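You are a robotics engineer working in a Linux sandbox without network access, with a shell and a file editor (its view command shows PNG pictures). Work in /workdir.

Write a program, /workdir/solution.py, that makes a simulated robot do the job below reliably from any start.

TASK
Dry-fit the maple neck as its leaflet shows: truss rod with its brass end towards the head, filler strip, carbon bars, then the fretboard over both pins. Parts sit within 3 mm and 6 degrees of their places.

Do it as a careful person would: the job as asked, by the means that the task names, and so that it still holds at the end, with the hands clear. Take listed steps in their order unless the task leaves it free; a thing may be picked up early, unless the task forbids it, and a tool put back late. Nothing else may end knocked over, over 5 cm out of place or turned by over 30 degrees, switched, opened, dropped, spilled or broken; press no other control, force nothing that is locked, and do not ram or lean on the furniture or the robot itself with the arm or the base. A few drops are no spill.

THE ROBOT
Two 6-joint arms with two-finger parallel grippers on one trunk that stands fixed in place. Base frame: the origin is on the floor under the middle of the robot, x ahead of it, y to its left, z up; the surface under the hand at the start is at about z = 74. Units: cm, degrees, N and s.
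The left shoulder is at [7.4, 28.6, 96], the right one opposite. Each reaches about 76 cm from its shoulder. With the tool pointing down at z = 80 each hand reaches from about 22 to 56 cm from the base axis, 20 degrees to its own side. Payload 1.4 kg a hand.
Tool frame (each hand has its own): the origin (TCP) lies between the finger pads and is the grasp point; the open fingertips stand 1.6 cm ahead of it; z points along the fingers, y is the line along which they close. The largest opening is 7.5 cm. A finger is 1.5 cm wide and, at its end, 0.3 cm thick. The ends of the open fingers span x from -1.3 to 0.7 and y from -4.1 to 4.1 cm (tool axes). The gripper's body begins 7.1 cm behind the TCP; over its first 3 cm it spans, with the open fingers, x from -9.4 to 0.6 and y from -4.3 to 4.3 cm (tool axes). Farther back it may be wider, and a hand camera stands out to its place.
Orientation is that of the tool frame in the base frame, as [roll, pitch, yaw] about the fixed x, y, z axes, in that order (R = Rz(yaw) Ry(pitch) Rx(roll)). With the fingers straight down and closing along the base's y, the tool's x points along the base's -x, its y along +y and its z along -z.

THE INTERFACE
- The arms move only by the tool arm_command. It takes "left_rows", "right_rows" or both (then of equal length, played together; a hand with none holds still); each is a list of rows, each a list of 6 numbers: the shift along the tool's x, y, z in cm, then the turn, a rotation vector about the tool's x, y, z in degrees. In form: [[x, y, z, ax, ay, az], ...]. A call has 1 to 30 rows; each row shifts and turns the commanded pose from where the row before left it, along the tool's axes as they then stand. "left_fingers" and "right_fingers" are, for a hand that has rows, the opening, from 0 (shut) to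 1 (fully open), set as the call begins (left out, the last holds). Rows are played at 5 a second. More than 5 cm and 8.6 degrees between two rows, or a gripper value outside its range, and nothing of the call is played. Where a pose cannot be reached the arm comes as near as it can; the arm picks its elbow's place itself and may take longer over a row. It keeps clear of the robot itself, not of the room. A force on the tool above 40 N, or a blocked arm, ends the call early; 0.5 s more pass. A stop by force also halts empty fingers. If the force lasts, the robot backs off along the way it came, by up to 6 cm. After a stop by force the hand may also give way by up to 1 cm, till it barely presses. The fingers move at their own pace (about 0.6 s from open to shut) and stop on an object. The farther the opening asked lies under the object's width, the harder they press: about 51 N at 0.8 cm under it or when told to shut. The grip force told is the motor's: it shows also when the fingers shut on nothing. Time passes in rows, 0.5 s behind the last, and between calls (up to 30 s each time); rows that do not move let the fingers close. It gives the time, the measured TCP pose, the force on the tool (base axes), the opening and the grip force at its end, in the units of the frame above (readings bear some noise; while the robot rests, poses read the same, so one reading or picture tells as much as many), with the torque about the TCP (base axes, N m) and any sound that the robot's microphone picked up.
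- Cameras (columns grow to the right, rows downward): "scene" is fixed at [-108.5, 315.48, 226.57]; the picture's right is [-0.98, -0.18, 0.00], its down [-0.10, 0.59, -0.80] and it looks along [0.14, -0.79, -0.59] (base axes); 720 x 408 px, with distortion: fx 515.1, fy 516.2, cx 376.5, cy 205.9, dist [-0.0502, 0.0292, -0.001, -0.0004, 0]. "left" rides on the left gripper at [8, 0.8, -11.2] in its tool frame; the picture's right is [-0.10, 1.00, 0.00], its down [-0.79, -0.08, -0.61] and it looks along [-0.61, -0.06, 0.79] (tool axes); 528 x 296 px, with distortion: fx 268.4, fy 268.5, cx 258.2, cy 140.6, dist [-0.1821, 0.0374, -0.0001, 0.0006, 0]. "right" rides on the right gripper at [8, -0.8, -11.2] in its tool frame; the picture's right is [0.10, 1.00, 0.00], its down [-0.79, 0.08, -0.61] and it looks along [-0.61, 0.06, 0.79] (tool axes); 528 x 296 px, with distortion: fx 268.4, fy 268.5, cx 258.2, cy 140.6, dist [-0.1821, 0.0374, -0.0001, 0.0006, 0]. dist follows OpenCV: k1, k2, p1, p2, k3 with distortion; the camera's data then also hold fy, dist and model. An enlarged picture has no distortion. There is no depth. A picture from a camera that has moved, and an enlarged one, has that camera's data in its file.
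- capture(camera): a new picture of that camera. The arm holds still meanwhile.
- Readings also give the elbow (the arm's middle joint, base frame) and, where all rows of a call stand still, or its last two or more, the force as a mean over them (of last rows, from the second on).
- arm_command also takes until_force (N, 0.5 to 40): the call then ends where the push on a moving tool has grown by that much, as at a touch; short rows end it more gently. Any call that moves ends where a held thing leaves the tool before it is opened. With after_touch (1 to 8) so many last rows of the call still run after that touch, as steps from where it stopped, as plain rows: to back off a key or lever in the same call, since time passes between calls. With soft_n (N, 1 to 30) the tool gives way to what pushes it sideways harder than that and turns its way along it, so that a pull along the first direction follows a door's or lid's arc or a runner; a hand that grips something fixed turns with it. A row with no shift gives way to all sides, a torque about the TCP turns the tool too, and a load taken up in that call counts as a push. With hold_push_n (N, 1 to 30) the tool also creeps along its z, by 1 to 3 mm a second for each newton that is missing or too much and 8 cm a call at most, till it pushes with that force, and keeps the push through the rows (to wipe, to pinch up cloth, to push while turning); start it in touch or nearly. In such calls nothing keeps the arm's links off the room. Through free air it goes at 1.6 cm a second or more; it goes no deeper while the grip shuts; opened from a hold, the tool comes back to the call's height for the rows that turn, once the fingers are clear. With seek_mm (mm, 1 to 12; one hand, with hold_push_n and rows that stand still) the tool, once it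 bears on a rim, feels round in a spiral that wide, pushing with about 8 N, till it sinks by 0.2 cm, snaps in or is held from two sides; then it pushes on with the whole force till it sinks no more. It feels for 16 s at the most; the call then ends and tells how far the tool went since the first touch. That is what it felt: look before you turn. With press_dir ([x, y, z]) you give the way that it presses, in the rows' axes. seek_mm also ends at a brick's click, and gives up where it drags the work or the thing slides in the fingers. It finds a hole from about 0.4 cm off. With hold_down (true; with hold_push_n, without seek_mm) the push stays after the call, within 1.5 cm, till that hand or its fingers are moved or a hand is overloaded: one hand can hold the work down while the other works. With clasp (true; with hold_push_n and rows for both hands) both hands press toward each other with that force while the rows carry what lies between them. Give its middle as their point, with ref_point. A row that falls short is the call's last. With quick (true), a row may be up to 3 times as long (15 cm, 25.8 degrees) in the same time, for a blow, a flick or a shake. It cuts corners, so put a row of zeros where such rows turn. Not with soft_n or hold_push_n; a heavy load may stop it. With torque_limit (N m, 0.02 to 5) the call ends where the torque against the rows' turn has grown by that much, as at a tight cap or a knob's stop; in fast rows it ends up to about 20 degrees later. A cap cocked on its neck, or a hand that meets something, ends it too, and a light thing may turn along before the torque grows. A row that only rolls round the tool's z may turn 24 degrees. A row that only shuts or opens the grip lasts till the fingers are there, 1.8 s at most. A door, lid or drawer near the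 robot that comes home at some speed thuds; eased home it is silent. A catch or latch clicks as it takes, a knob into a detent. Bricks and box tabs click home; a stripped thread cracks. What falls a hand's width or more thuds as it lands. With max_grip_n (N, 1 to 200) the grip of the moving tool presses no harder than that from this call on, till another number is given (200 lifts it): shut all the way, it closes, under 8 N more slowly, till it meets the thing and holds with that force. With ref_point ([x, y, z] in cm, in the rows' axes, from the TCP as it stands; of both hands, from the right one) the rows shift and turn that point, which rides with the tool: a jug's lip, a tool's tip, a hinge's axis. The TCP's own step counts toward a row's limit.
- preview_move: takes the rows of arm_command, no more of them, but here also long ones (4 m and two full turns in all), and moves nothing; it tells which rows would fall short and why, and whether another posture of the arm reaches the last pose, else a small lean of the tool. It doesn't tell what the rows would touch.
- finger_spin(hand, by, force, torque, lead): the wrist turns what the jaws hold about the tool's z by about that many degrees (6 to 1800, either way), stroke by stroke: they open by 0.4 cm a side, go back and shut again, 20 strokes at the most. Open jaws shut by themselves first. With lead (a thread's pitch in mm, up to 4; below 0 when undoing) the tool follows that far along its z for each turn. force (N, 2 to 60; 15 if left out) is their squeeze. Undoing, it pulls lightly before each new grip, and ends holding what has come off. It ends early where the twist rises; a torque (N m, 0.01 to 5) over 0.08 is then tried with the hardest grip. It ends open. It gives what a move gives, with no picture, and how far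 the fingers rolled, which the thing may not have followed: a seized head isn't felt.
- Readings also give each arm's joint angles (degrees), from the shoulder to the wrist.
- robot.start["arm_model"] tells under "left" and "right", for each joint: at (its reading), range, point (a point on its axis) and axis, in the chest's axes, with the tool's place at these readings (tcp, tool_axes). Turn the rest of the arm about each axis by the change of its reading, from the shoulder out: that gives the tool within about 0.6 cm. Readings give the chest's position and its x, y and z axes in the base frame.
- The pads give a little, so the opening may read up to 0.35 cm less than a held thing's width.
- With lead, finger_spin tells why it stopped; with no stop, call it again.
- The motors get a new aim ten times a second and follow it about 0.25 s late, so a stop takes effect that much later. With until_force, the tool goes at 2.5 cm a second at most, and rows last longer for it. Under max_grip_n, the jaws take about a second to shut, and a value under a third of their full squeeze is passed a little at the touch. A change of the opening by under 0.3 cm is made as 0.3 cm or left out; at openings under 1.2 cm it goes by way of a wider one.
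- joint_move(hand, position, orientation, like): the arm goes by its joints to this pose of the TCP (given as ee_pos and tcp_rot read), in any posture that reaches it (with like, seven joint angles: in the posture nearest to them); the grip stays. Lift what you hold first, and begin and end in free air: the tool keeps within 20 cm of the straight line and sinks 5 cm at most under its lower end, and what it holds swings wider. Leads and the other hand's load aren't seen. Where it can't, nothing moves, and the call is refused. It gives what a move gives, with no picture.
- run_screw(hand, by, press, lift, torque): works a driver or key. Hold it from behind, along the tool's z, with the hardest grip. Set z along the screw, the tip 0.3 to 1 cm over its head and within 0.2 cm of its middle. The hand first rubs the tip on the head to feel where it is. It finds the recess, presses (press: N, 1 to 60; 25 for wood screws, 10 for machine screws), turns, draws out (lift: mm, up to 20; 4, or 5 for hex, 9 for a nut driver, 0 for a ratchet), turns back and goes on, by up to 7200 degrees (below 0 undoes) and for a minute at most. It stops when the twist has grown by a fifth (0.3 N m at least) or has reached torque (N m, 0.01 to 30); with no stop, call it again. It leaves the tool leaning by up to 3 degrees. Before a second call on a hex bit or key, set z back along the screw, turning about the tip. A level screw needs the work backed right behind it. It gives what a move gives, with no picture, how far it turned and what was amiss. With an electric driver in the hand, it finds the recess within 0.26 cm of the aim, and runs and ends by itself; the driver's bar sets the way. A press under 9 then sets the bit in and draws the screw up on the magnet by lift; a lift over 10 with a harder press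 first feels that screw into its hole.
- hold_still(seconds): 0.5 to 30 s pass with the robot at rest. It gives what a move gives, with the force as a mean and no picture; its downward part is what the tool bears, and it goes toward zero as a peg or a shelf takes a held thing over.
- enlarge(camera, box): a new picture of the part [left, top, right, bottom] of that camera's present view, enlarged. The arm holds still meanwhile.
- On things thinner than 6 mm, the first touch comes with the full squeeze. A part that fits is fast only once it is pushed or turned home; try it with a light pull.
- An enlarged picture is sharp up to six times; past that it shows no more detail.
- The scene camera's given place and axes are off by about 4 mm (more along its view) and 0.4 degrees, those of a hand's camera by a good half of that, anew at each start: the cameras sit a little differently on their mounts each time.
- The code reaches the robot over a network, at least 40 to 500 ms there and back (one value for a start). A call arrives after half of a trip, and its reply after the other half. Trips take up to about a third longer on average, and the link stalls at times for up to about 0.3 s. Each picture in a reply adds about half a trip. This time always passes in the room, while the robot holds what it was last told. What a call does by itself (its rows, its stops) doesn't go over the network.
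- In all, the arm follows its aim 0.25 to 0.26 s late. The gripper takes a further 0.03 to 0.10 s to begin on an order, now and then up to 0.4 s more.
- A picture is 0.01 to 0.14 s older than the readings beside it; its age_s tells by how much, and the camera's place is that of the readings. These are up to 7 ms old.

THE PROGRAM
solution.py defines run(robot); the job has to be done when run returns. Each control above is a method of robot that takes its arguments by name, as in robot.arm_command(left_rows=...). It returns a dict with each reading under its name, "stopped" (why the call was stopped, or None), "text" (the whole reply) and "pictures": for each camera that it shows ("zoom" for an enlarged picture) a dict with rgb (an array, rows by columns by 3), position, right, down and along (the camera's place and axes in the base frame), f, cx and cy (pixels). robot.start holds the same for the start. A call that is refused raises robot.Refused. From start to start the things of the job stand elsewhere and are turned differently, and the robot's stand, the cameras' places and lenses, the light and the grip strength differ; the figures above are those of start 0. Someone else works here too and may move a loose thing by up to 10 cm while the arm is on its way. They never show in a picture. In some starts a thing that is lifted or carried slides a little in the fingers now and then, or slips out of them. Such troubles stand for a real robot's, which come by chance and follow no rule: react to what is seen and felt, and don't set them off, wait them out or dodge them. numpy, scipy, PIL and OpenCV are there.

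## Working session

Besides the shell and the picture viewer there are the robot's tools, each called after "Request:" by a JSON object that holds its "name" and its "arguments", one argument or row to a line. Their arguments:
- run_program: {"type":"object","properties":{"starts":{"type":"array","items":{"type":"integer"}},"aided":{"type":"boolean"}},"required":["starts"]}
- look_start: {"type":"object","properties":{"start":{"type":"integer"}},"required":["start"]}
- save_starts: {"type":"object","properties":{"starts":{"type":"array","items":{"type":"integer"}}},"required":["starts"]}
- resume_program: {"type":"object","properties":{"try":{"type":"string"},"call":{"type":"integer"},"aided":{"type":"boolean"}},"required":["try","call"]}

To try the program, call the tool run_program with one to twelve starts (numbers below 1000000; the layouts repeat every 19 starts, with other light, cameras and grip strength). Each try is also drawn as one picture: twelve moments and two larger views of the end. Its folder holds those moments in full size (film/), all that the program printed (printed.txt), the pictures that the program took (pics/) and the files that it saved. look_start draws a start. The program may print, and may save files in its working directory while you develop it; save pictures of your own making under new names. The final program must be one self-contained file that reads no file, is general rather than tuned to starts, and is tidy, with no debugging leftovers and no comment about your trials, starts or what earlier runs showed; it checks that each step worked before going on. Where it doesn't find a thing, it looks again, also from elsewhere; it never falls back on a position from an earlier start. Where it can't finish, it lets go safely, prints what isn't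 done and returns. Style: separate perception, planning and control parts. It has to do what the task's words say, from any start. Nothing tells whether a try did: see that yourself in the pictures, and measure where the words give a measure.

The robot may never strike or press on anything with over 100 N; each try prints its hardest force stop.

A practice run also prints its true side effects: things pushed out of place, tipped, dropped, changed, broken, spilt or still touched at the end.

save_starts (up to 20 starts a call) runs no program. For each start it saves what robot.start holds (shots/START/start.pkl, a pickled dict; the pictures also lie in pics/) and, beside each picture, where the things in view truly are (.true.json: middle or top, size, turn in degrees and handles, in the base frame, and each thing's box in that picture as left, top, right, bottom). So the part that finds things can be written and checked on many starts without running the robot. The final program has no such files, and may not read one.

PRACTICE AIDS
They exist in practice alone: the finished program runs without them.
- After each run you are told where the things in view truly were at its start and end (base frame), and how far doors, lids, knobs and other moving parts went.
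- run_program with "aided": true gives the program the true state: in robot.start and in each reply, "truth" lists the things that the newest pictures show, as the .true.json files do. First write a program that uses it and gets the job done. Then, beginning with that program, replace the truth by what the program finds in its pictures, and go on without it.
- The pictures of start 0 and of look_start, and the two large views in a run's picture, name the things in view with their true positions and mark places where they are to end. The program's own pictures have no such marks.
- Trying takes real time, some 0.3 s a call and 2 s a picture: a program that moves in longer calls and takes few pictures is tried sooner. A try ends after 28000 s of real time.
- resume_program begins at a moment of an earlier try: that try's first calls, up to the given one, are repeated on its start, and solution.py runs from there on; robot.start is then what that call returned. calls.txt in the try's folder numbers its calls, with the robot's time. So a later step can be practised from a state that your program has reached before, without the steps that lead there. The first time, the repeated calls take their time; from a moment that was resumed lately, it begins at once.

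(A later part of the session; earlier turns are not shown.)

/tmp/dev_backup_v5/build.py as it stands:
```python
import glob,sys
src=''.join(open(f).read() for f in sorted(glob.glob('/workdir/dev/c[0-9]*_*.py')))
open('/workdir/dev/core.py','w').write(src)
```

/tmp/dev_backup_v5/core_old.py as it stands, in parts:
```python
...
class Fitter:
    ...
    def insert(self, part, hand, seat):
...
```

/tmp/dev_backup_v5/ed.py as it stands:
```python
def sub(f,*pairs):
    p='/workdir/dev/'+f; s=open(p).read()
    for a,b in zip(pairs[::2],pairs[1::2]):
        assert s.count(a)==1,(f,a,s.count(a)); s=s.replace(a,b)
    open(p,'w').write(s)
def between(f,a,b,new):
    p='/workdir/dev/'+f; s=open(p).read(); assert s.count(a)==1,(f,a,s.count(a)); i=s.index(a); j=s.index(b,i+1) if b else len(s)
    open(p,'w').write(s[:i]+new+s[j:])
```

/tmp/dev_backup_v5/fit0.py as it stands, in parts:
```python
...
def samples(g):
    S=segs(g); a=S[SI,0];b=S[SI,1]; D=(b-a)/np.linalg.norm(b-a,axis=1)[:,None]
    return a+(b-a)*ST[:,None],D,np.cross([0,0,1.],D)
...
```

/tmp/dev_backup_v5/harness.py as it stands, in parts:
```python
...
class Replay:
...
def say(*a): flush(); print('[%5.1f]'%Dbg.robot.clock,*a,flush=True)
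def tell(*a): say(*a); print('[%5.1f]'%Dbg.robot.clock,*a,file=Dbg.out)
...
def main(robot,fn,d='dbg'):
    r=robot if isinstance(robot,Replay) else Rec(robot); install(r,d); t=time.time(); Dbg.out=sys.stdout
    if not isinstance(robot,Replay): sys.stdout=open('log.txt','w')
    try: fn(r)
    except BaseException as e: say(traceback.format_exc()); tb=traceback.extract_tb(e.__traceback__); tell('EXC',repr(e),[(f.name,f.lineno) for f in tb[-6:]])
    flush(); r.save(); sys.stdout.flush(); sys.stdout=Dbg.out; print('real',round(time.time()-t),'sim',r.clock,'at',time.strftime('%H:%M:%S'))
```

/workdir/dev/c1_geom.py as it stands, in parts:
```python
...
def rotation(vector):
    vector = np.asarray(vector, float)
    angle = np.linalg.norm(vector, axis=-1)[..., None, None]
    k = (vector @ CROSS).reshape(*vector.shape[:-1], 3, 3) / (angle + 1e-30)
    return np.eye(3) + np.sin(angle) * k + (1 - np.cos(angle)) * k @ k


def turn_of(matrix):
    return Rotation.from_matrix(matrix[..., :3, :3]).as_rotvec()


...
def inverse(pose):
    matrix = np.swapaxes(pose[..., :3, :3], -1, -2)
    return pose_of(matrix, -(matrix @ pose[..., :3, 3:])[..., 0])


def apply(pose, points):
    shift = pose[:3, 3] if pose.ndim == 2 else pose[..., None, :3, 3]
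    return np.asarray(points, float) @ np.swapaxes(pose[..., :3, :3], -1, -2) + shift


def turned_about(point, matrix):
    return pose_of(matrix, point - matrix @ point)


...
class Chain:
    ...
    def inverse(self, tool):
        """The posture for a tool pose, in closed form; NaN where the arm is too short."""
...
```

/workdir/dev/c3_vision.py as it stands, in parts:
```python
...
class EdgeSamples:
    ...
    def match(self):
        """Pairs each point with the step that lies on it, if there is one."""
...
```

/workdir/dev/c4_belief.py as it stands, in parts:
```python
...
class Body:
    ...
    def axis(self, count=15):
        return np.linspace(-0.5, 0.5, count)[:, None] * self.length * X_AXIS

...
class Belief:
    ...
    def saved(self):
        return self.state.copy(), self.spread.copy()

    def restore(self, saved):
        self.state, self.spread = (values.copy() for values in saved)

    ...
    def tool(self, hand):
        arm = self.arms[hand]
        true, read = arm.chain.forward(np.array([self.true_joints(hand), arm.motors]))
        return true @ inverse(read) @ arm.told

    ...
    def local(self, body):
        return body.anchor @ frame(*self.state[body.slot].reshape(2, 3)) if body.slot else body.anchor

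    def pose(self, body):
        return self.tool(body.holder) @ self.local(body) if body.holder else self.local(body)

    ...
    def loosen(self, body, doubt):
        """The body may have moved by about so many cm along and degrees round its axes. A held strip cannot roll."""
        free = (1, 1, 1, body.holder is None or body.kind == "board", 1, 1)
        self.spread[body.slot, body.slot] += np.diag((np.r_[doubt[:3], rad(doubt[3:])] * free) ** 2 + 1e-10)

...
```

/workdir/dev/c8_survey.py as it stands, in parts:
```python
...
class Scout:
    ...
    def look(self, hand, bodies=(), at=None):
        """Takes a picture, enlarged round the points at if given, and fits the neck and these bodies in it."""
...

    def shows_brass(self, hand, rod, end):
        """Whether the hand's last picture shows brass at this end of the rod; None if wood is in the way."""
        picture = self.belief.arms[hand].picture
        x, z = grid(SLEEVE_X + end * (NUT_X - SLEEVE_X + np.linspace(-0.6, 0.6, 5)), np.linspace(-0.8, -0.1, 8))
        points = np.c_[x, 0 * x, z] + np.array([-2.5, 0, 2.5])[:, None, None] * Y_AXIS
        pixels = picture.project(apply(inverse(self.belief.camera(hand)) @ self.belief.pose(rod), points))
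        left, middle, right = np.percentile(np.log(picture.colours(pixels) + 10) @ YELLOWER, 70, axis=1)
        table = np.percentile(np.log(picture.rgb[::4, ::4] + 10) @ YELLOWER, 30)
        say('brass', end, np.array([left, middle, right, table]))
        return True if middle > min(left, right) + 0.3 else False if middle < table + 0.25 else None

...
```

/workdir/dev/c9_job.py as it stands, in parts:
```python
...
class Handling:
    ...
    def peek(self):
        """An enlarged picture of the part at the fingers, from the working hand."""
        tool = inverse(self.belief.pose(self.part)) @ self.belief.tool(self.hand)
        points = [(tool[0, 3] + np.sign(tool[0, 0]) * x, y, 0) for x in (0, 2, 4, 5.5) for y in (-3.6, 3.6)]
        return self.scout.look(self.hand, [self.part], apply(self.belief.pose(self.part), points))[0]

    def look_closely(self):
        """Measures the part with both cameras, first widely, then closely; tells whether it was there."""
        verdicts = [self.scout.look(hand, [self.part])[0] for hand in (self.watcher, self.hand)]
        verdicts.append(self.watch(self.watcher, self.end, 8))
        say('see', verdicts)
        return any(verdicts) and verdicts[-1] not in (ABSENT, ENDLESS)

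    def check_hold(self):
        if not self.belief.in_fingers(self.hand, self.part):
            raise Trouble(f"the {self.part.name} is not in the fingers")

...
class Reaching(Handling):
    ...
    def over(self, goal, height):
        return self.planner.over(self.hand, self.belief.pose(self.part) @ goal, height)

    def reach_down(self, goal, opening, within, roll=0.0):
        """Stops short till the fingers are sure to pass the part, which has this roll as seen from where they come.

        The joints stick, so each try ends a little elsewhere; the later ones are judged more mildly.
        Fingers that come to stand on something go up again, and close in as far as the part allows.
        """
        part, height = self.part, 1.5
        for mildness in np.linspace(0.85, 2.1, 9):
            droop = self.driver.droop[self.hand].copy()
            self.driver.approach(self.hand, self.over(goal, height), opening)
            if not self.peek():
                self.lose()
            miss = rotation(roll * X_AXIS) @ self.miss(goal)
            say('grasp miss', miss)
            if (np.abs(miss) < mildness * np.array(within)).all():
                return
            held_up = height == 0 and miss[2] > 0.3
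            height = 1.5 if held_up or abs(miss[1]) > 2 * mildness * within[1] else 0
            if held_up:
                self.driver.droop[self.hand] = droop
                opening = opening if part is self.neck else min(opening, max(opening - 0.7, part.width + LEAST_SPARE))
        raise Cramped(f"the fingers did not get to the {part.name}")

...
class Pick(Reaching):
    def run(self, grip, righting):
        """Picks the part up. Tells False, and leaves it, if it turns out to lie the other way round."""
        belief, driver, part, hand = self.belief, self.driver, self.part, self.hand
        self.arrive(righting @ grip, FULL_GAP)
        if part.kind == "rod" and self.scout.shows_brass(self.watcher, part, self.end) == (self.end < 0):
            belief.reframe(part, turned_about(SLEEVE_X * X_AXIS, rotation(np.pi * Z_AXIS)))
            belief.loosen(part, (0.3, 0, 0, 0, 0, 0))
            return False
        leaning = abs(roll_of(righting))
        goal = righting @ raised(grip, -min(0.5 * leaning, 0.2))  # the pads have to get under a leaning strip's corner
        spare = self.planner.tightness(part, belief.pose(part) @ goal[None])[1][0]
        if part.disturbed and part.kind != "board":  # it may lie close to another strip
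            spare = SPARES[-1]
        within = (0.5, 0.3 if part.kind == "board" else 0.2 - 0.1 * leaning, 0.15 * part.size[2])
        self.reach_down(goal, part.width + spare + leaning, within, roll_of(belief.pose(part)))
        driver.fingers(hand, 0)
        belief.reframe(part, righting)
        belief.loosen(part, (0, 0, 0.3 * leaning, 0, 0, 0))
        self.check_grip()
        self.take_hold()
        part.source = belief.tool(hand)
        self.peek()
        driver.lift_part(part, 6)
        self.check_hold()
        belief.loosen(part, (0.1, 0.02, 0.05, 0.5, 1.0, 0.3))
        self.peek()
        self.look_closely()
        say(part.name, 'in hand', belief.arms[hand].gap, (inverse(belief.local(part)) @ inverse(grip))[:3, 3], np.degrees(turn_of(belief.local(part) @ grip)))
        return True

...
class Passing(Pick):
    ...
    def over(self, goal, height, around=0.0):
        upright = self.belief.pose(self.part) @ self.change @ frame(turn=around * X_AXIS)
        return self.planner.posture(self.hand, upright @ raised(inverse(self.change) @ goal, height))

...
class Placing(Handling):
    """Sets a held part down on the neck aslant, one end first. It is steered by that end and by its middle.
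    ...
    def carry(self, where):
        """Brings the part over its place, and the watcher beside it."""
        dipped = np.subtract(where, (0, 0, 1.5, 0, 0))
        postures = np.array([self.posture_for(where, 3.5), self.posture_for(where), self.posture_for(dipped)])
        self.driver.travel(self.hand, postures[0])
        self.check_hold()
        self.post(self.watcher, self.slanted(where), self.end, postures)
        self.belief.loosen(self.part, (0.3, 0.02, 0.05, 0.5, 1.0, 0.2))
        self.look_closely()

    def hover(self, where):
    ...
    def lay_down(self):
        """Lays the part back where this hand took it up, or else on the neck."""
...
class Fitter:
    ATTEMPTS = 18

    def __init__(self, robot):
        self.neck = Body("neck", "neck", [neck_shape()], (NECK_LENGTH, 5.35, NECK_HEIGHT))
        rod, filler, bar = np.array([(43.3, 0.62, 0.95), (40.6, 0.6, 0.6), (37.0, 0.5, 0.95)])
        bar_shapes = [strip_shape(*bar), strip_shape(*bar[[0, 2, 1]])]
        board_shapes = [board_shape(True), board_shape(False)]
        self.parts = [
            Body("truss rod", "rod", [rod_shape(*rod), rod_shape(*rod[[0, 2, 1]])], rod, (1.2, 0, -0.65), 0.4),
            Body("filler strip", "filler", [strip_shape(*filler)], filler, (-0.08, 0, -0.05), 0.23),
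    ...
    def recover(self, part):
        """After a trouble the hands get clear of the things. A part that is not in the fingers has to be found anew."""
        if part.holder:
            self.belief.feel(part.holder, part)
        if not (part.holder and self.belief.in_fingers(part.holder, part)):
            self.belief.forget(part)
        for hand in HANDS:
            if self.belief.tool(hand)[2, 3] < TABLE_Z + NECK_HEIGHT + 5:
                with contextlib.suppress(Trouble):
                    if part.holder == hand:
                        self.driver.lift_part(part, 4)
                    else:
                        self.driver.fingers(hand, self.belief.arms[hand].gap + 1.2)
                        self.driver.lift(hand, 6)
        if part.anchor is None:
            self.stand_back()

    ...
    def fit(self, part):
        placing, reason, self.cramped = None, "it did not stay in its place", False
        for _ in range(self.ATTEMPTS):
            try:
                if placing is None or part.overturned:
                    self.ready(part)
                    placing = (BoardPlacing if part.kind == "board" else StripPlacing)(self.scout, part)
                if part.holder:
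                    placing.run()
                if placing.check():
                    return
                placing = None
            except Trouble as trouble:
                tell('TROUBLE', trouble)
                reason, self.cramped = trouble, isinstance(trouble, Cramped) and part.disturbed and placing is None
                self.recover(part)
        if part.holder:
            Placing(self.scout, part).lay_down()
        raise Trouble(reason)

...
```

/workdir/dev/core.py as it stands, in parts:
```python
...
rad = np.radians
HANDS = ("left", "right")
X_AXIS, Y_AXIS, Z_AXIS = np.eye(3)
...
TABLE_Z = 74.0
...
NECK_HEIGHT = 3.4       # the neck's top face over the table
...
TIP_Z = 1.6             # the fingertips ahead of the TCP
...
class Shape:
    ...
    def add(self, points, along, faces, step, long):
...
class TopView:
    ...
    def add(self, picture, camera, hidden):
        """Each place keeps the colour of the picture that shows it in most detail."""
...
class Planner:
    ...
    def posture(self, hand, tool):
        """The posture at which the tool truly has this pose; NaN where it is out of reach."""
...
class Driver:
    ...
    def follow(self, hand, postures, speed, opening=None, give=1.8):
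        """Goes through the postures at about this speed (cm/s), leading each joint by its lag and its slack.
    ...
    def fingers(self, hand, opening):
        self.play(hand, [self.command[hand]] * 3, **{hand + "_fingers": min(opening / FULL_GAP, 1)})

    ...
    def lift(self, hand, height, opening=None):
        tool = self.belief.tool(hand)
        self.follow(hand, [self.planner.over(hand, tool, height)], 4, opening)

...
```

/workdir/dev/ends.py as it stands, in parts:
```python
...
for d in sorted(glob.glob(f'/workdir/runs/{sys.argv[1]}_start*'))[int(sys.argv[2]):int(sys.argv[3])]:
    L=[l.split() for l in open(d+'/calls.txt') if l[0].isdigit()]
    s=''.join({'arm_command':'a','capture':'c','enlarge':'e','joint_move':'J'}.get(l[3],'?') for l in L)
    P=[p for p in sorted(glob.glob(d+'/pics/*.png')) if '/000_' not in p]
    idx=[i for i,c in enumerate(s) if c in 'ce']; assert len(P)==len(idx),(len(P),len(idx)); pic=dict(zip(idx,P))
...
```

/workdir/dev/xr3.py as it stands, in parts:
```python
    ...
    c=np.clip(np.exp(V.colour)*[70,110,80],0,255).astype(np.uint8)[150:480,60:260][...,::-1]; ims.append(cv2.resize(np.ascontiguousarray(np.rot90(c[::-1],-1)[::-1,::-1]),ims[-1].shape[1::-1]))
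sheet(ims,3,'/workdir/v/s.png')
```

Request:
{"name": "resume_program", "arguments": {
  "try": "064_start309",
  "call": 374
}}

```text
start 309: the program ran to its end; ended at 521 s after 11 calls; force stops 0; side effects: core board is still touched; picture: runs/066_start309/film.png
truly, at the start (base frame, cm): truss rod middle [40.7, -17.2, 75.7], turned -83.0 degrees; mahogany filler strip middle [34.7, -17.9, 75.5], turned -83.0 degrees; carbon bar middle [37.7, -17.6, 75.7], turned -83.0 degrees; carbon bar middle [43.8, -17.6, 75.7], turned -83.0 degrees; slotted fretboard middle [65.0, -15.0, 75.5], turned -91.0 degrees; strip rest middle [39.2, -17.0, 74.7], turned -83.0 degrees; tuner bushing middle [36.5, 25.5, 75.6], turned -5.0 degrees; tuner bushing middle [36.5, 28.7, 75.6], turned -22.0 degrees; tuner bushing middle [36.5, 31.9, 75.6], turned -39.0 degrees; bushing block middle [36.5, 33.5, 74.8], turned -90.0 degrees; tuner bushing middle [36.5, 35.1, 75.6], turned -56.0 degrees; slotted bone nut middle [41.8, 33.5, 74.5], turned -86.0 degrees; tuner bushing middle [36.5, 38.3, 75.6], turned -73.0 degrees; fretboard rest middle [65.0, -15.0, 74.6], turned -91.0 degrees
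truly, at the end (base frame, cm): mahogany filler strip middle [54.0, -10.1, 77.1], turned -90.0 degrees; carbon bar middle [55.4, -9.9, 76.9], turned -90.0 degrees; carbon bar middle [52.7, -9.9, 76.9], turned -90.0 degrees; slotted fretboard middle [55.9, -11.6, 83.1], turned -88.0 degrees; fretboard rest middle [65.0, -15.0, 74.6], turned -94.0 degrees; strip rest middle [39.2, -17.0, 74.7], turned -83.0 degrees; tuner bushing middle [36.5, 28.7, 75.6], turned -22.0 degrees; tuner bushing middle [36.5, 25.5, 75.6], turned -5.0 degrees; tuner bushing middle [36.5, 31.9, 75.6], turned -39.0 degrees; tuner bushing middle [36.5, 35.1, 75.6], turned -56.0 degrees; neck leaflet middle [80.8, -14.6, 87.3], turned -90.0 degrees; bushing block middle [36.5, 33.5, 74.8], turned -90.0 degrees; tuner bushing middle [36.5, 38.3, 75.6], turned -73.0 degrees; tuner bushing middle [36.5, 41.5, 75.6], turned -90.0 degrees; slotted bone nut middle [41.8, 33.5, 74.5], turned -86.0 degrees; gold tuner middle [38.6, 48.5, 76.0], turned -90.0 degrees
start [56.34, -11.59, 84.27] [ 13.8  44.1  80.8  28.6  55.9 -73.6]  [6.2, -0.4, -0.7] [-0.21, -0.26, 0.84] None
jm [56.52, -11.65, 84.17] [ 13.8  44.1  81.   28.1  56.1 -74.2] [ 0.   0.   0.2 -0.5  0.2 -0.6] [-4.6, 0.8, -0.7] [-0.01, -0.1, 0.06] None
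clock: 504.6
left_ee_pos: [26.87, 28.16, 97.17]
left_tcp_rot: [178.2, -1.5, 179.9]
left_ft_force: [3.2, -0.9, 1.8]
left_torque: [-0.04, -0.04, -0.02]
left_finger_gap: 7.5
left_finger_force: 0.0
left_j
(4, 5) [56.68, -12.91, 83.72] [ 13.8  44.1  81.   28.8  60.5 -73.8] [ 0.   0.   0.2  0.2 -0.4 -0.2] [1.4, -0.4, -0.2] [0.05, 0.01, 0.03] None
(4, -10) [55.75, -10.76, 84.36] [ 13.9  44.1  81.1  28.7  52.7 -73.7] [ 0.1  0.   0.3  0.1  1.8 -0.1] [-3.3, -1.0, 0.3] [-0.17, -0.03, 0.04] None
(4, 5) [55.96, -11.71, 84.0] [ 13.7  44.1  81.1  29.3  55.5 -73.7] [-0.1  0.   0.3  0.7 -0.4 -0.1] [-1.5, -0.4, -0.5] [0.0, 0.02, 0.03] None
(5, 5) [55.6, -11.82, 83.8] [ 13.7  44.1  81.1  29.3  56.  -69. ] [-0.1  0.   0.3  0.7  0.1 -0.4] [-3.4, -0.2, 0.1] [0.0, -0.08, 0.0] None
(5, -10) [56.25, -11.78, 83.99] [ 13.8  44.1  81.2  29.3  56.  -77.8] [0.  0.  0.4 0.7 0.1 0.8] [-0.5, 0.0, -1.4] [0.01, 0.04, -0.03] None
(5, 5) [55.94, -11.79, 83.9] [ 13.8  44.1  81.1  29.4  56.  -74.1] [ 0.   0.   0.3  0.8  0.1 -0.5] [-0.9, -1.5, 0.1] [0.0, 0.01, 0.0] None
(3, -5) [57.4, -11.45, 84.6] [ 13.8  44.1  81.   25.5  56.  -73.8] [ 0.   0.   0.2  1.9  0.1 -0.2] [-2.5, -0.2, -0.6] [-0.03, 0.05, 0.01] None
(3, 5) [56.11, -11.71, 83.97] [ 13.8  44.1  81.1  28.9  56.1 -73.8] [ 0.   0.   0.3  0.3  0.2 -0.2] [-0.1, 0.1, -0.6] [0.02, -0.02, 0.04] None
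(0, 3) [54.96, -9.24, 83.88] [ 16.8  44.1  81.3  29.1  56.2 -73.5] [0.  0.  0.5 0.5 0.3 0.1] [1.8, 0.3, -2.0] [-0.03, -0.05, 0.05] None
(0, -3) [55.95, -11.81, 83.82] [ 13.8  44.2  81.2  29.2  56.3 -73.6] [0.  0.1 0.4 0.6 0.4 0. ] [-2.7, 0.6, -0.9] [-0.03, -0.02, -0.01] None
```

View /workdir/runs/065_start309/film.png

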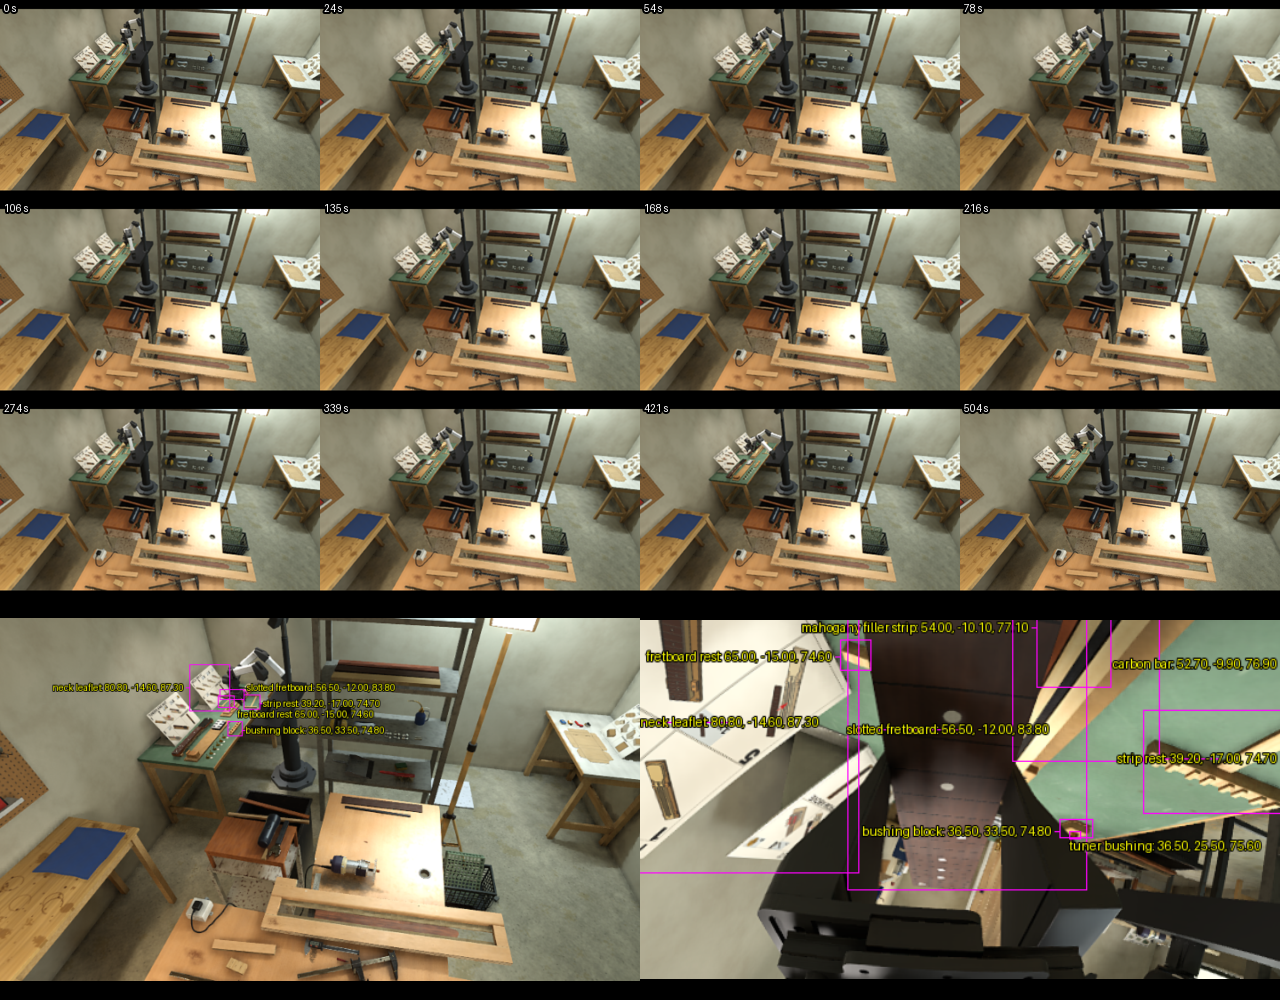

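```bash
cd /workdir; cat > dev/pp.py <<'E'
"""pp.py RUN_startS call call ... -> v/s.png : the program's own pictures of these calls"""
import sys,glob,cv2,numpy as np
d='/workdir/runs/'+sys.argv[1]
L=[l.split() for l in open(d+'/calls.txt') if l[0].isdigit()]
P=[p for p in sorted(glob.glob(d+'/pics/*.png')) if '/000_' not in p]
pic=dict(zip([int(l[0]) for l in L if l[3] in('capture','enlarge')],P)); ims=[]
for c in map(int,sys.argv[2:]):
    im=cv2.resize(cv2.imread(pic[c]),(528,296),interpolation=cv2.INTER_AREA); cv2.putText(im,f'#{c} {pic[c].split("_")[-1][:-4]}',(4,18),0,.6,(0,255,255),2); ims.append(im)
while len(ims)%3: ims.append(0*ims[0])
cv2.imwrite('/workdir/v/s.png',np.vstack([np.hstack(ims[i:i+3]) for i in range(0,len(ims),3)]))
E
python3 dev/pp.py 064_start309 324 332 334 355 356 365 367 368 369 388 389 390
```

```text
(no output)
```

View /workdir/v/s.png

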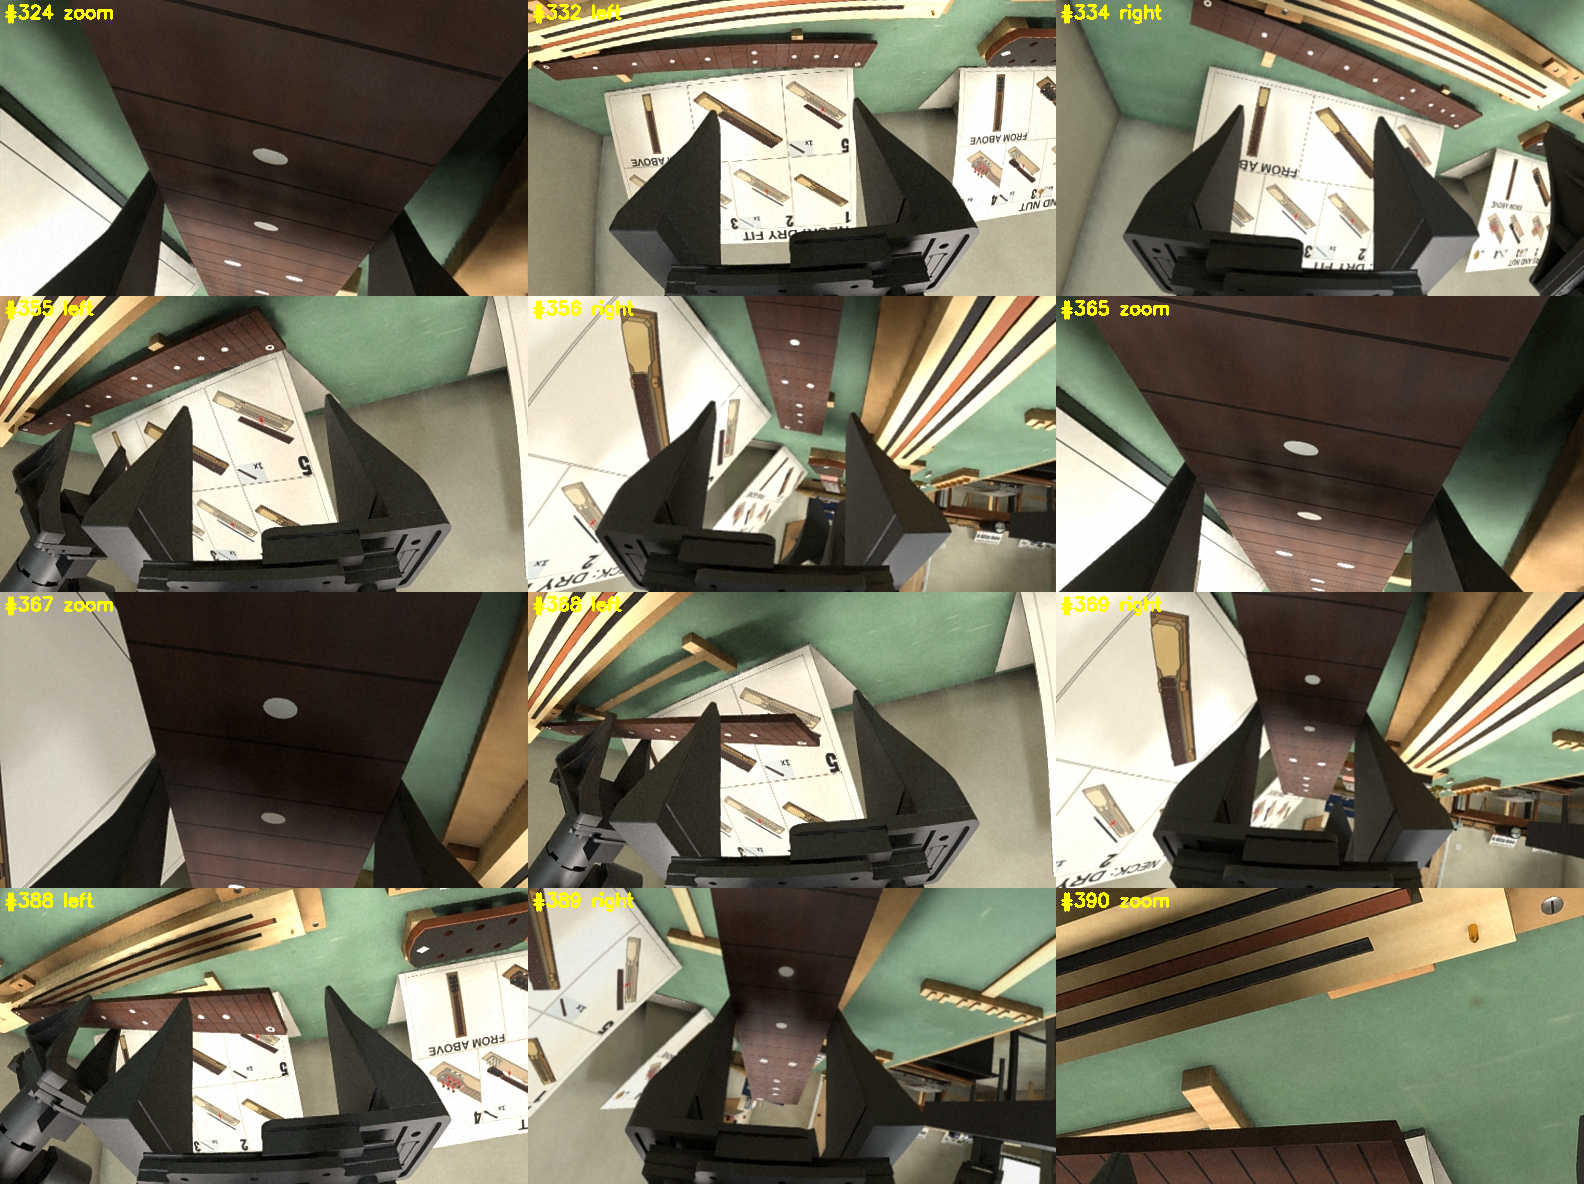

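```bash
cd /workdir; cp dev/final_v3.txt solution.py; python3 - <<'E'
import glob,re,collections
C=collections.Counter(); ex=[]
for f in sorted(glob.glob('runs/05[89]_*/log.txt')+glob.glob('runs/06[0-3]_*/log.txt')):
    L=[l.rstrip() for l in open(f) if l.startswith('[')]
    for i,l in enumerate(L):
        if 'in hand' in l:
            s=L[i-1].split('] ',1)[1]; C['pick',s]+=1
            m=re.findall(r'\[([^\]]*)\]',l.split('in hand')[1]); w=list(map(float,m[1].split())); t=list(map(float,m[0].split()))
            if abs(w[1])>5 or '0' in s or '1' in s: ex.append((f[5:-8],l,s))
            for k in L[i+1:i+2]:
                if 'see' in k: C['carry',k.split('] ',1)[1]]+=1
        if 'does not show' in l: ex.append((f[5:-8],l))
for k,v in sorted(C.items()): print(k,v)
for e in ex[:40]: print(e)
E
grep -n "def withdraw" -A16 dev/c9_job.py
```

```text
('carry', 'see [3, 2, 3]') 189
('carry', 'see [3, 3, 0]') 2
('carry', 'see [3, 3, 3]') 55
('pick', 'see [2, 2, 2]') 6
('pick', 'see [2, 2, 3]') 10
('pick', 'see [3, 2, 0]') 1
('pick', 'see [3, 2, 3]') 206
('pick', 'see [3, 3, 3]') 59
('058_start229', '[230.4] first carbon bar in hand 0.38 [ 0.15 -0.02 -0.15] [-0.02 -0.69 -0.06]', 'see [3, 2, 0]')
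376:    def withdraw(self):
377-        self.driver.lift(self.hand, 2.5)
378-        self.belief.loosen(self.part, (0.1, 0.01, 0.05, 0.3, 1.0, 0.1))
379-        self.measure()
380-
381-    def let_go(self):
382-        self.driver.relax(self.hand)
383-        self.belief.hand_over(self.part, None)
384-        self.driver.fingers(self.hand, self.belief.arms[self.hand].gap + 0.9 + 0.2 * self.part.width)
385-        self.driver.lift(self.hand, 6)
386-        self.driver.fingers(self.hand, FULL_GAP)
387-
388-    def lay_down(self):
389-        """Lays the part back where this hand took it up, or else on the neck."""
390-        on_neck = self.slanted((0, 0.7, 0.3, 0.7, 0.3)) @ inverse(self.belief.local(self.part))
391-        for tool in [on_neck] if self.part.source is None else [self.part.source, on_neck]:
392-            with contextlib.suppress(Trouble):
```

```bash
cd /workdir/dev; cp -r /workdir/dev /tmp/dev_backup_v6; PYTHONPATH=. python3 - <<'E'
from ed import *
sub('c8_survey.py','''    def shows_brass(self, hand, rod, end):
''','''    def choose_tilt(self, part):
        """A held part may have tipped between the pads. Gives it the tilt that fits new pictures best."""
        for hand in HANDS:
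            self.look(hand)
        belief, anchor, before = self.belief, part.anchor, self.belief.saved()

        def tilt(angle):
            belief.restore(before)
            part.anchor = turned_about(TIP_Z * Z_AXIS, rotation(angle * Y_AXIS)) @ anchor
            belief.loosen(part, (0.8, 0.05, 0.3, 1, 2.5, 0.5))
            return sum(samples.evidence for samples in filter(None, [belief.match(hand, part) for hand in HANDS]))

        say('tilts', np.array([tilt(angle) for angle in rad(np.arange(-24, 25, 4))]).round())
        tilt(max(rad(np.arange(-24, 25, 4)), key=tilt))

    def shows_brass(self, hand, rod, end):
''')
sub('c9_job.py','''    def check_hold(self):
''','''    def measure_hold(self, doubt):
        """Measures how the part lies in the fingers, also if it has tipped there."""
        self.belief.loosen(self.part, doubt)
        anchor, before = self.part.anchor, self.belief.saved()
        if not self.look_closely():
            self.scout.choose_tilt(self.part)
            if not self.look_closely():
                self.part.anchor = anchor
                self.belief.restore(before)
            tell('TILT', np.degrees(turn_of(self.belief.local(self.part) @ inverse(anchor))), self.part.anchor is not anchor)

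    def check_hold(self):
''',
'''        self.peek()
        self.look_closely()
        say(part.name, 'in hand\'''','''        self.peek()
        self.measure_hold(np.zeros(6))
        sunk = lowest + 6 - apply(belief.pose(part), part.axis())[:, 2].min()
        if sunk > 3.5:
            driver.lift(hand, sunk)
        say(part.name, 'sunk %.1f' % sunk, 'in hand\'''',
'''        part.source = belief.tool(hand)
        self.peek()
''','''        part.source, lowest = belief.tool(hand), apply(belief.pose(part), part.axis())[:, 2].min()
        self.peek()
''',
'''        self.belief.loosen(self.part, (0.3, 0.02, 0.05, 0.5, 1.0, 0.2))
        self.look_closely()
''','''        self.measure_hold((0.3, 0.02, 0.05, 0.5, 1.0, 0.2))
''',
'''            if self.belief.tool(hand)[2, 3] < TABLE_Z + NECK_HEIGHT + 5:
''','''            if self.belief.tool(hand)[2, 3] < TABLE_Z + NECK_HEIGHT + (9 if part.holder == hand else 5):
''',
'''        for _ in range(self.ATTEMPTS):
            try:
                if placing is None or part.overturned:
''','''        setbacks = 0  # troubles in a row with the part still in the fingers
        for _ in range(self.ATTEMPTS):
            try:
                if setbacks == self.SETBACKS:
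                    tell('LAY DOWN')
                    placing, setbacks = None, 0
                    Placing(self.scout, part).lay_down()
                if placing is None or part.overturned:
''',
'''                placing = None
            except Trouble as trouble:
''','''                placing, setbacks = None, 0
            except Trouble as trouble:
''',
'''                self.recover(part)
        if part.holder:
''','''                self.recover(part)
                setbacks = setbacks + 1 if part.holder else 0
        if part.holder:
''',
'''    ATTEMPTS = 18
''','''    ATTEMPTS = 18  # for each part
    SETBACKS = 4   # after so many troubles with one grip the part is laid down and taken anew
''')
E
python3 build.py; cat > sol_tip.py <<'E'
import sys; sys.path.insert(0,'/workdir/dev')
from harness import *
def job(robot):
    F=Fitter(robot); lift=Driver.lift_part; done=set()
    rng=np.random.default_rng(int(abs(robot.start['right_ee_pos'][0]*1000+robot.start['left_ee_pos'][1]*77)))
    def lp(s,part,height):
        if height!=6 or part.name in done: return lift(s,part,height)
        done.add(part.name); h=part.holder; B=s.belief; tool=B.tool(h); gap=B.arms[h].gap
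        for a in rng.permutation([-15,-11,-7,7,11,15]):
            T=tool@turned_about((TIP_Z-0.2)*Z_AXIS,rotation(rad(a)*Y_AXIS)); q=s.planner.posture(h,T); up=s.planner.over(h,T,5)
            if not np.isnan([q,up]).any(): break
        else: return lift(s,part,height)
        core.tell('TIP',part.name,-a)
        s.fingers(h,gap+1.0); s.follow(h,[q],3); s.fingers(h,0)
        s.follow(h,[s.planner.over(h,T,3),s.planner.over(h,tool,6)],4)
    Driver.lift_part=lp
    F.run()
def run(robot): main(robot,job)
if __name__=='__main__': main(Replay(sys.argv[1]+'/rec.pkl'),job,'/workdir/v/dbg')
E
cp sol_tip.py ../solution.py
```

```text
(no output)
```

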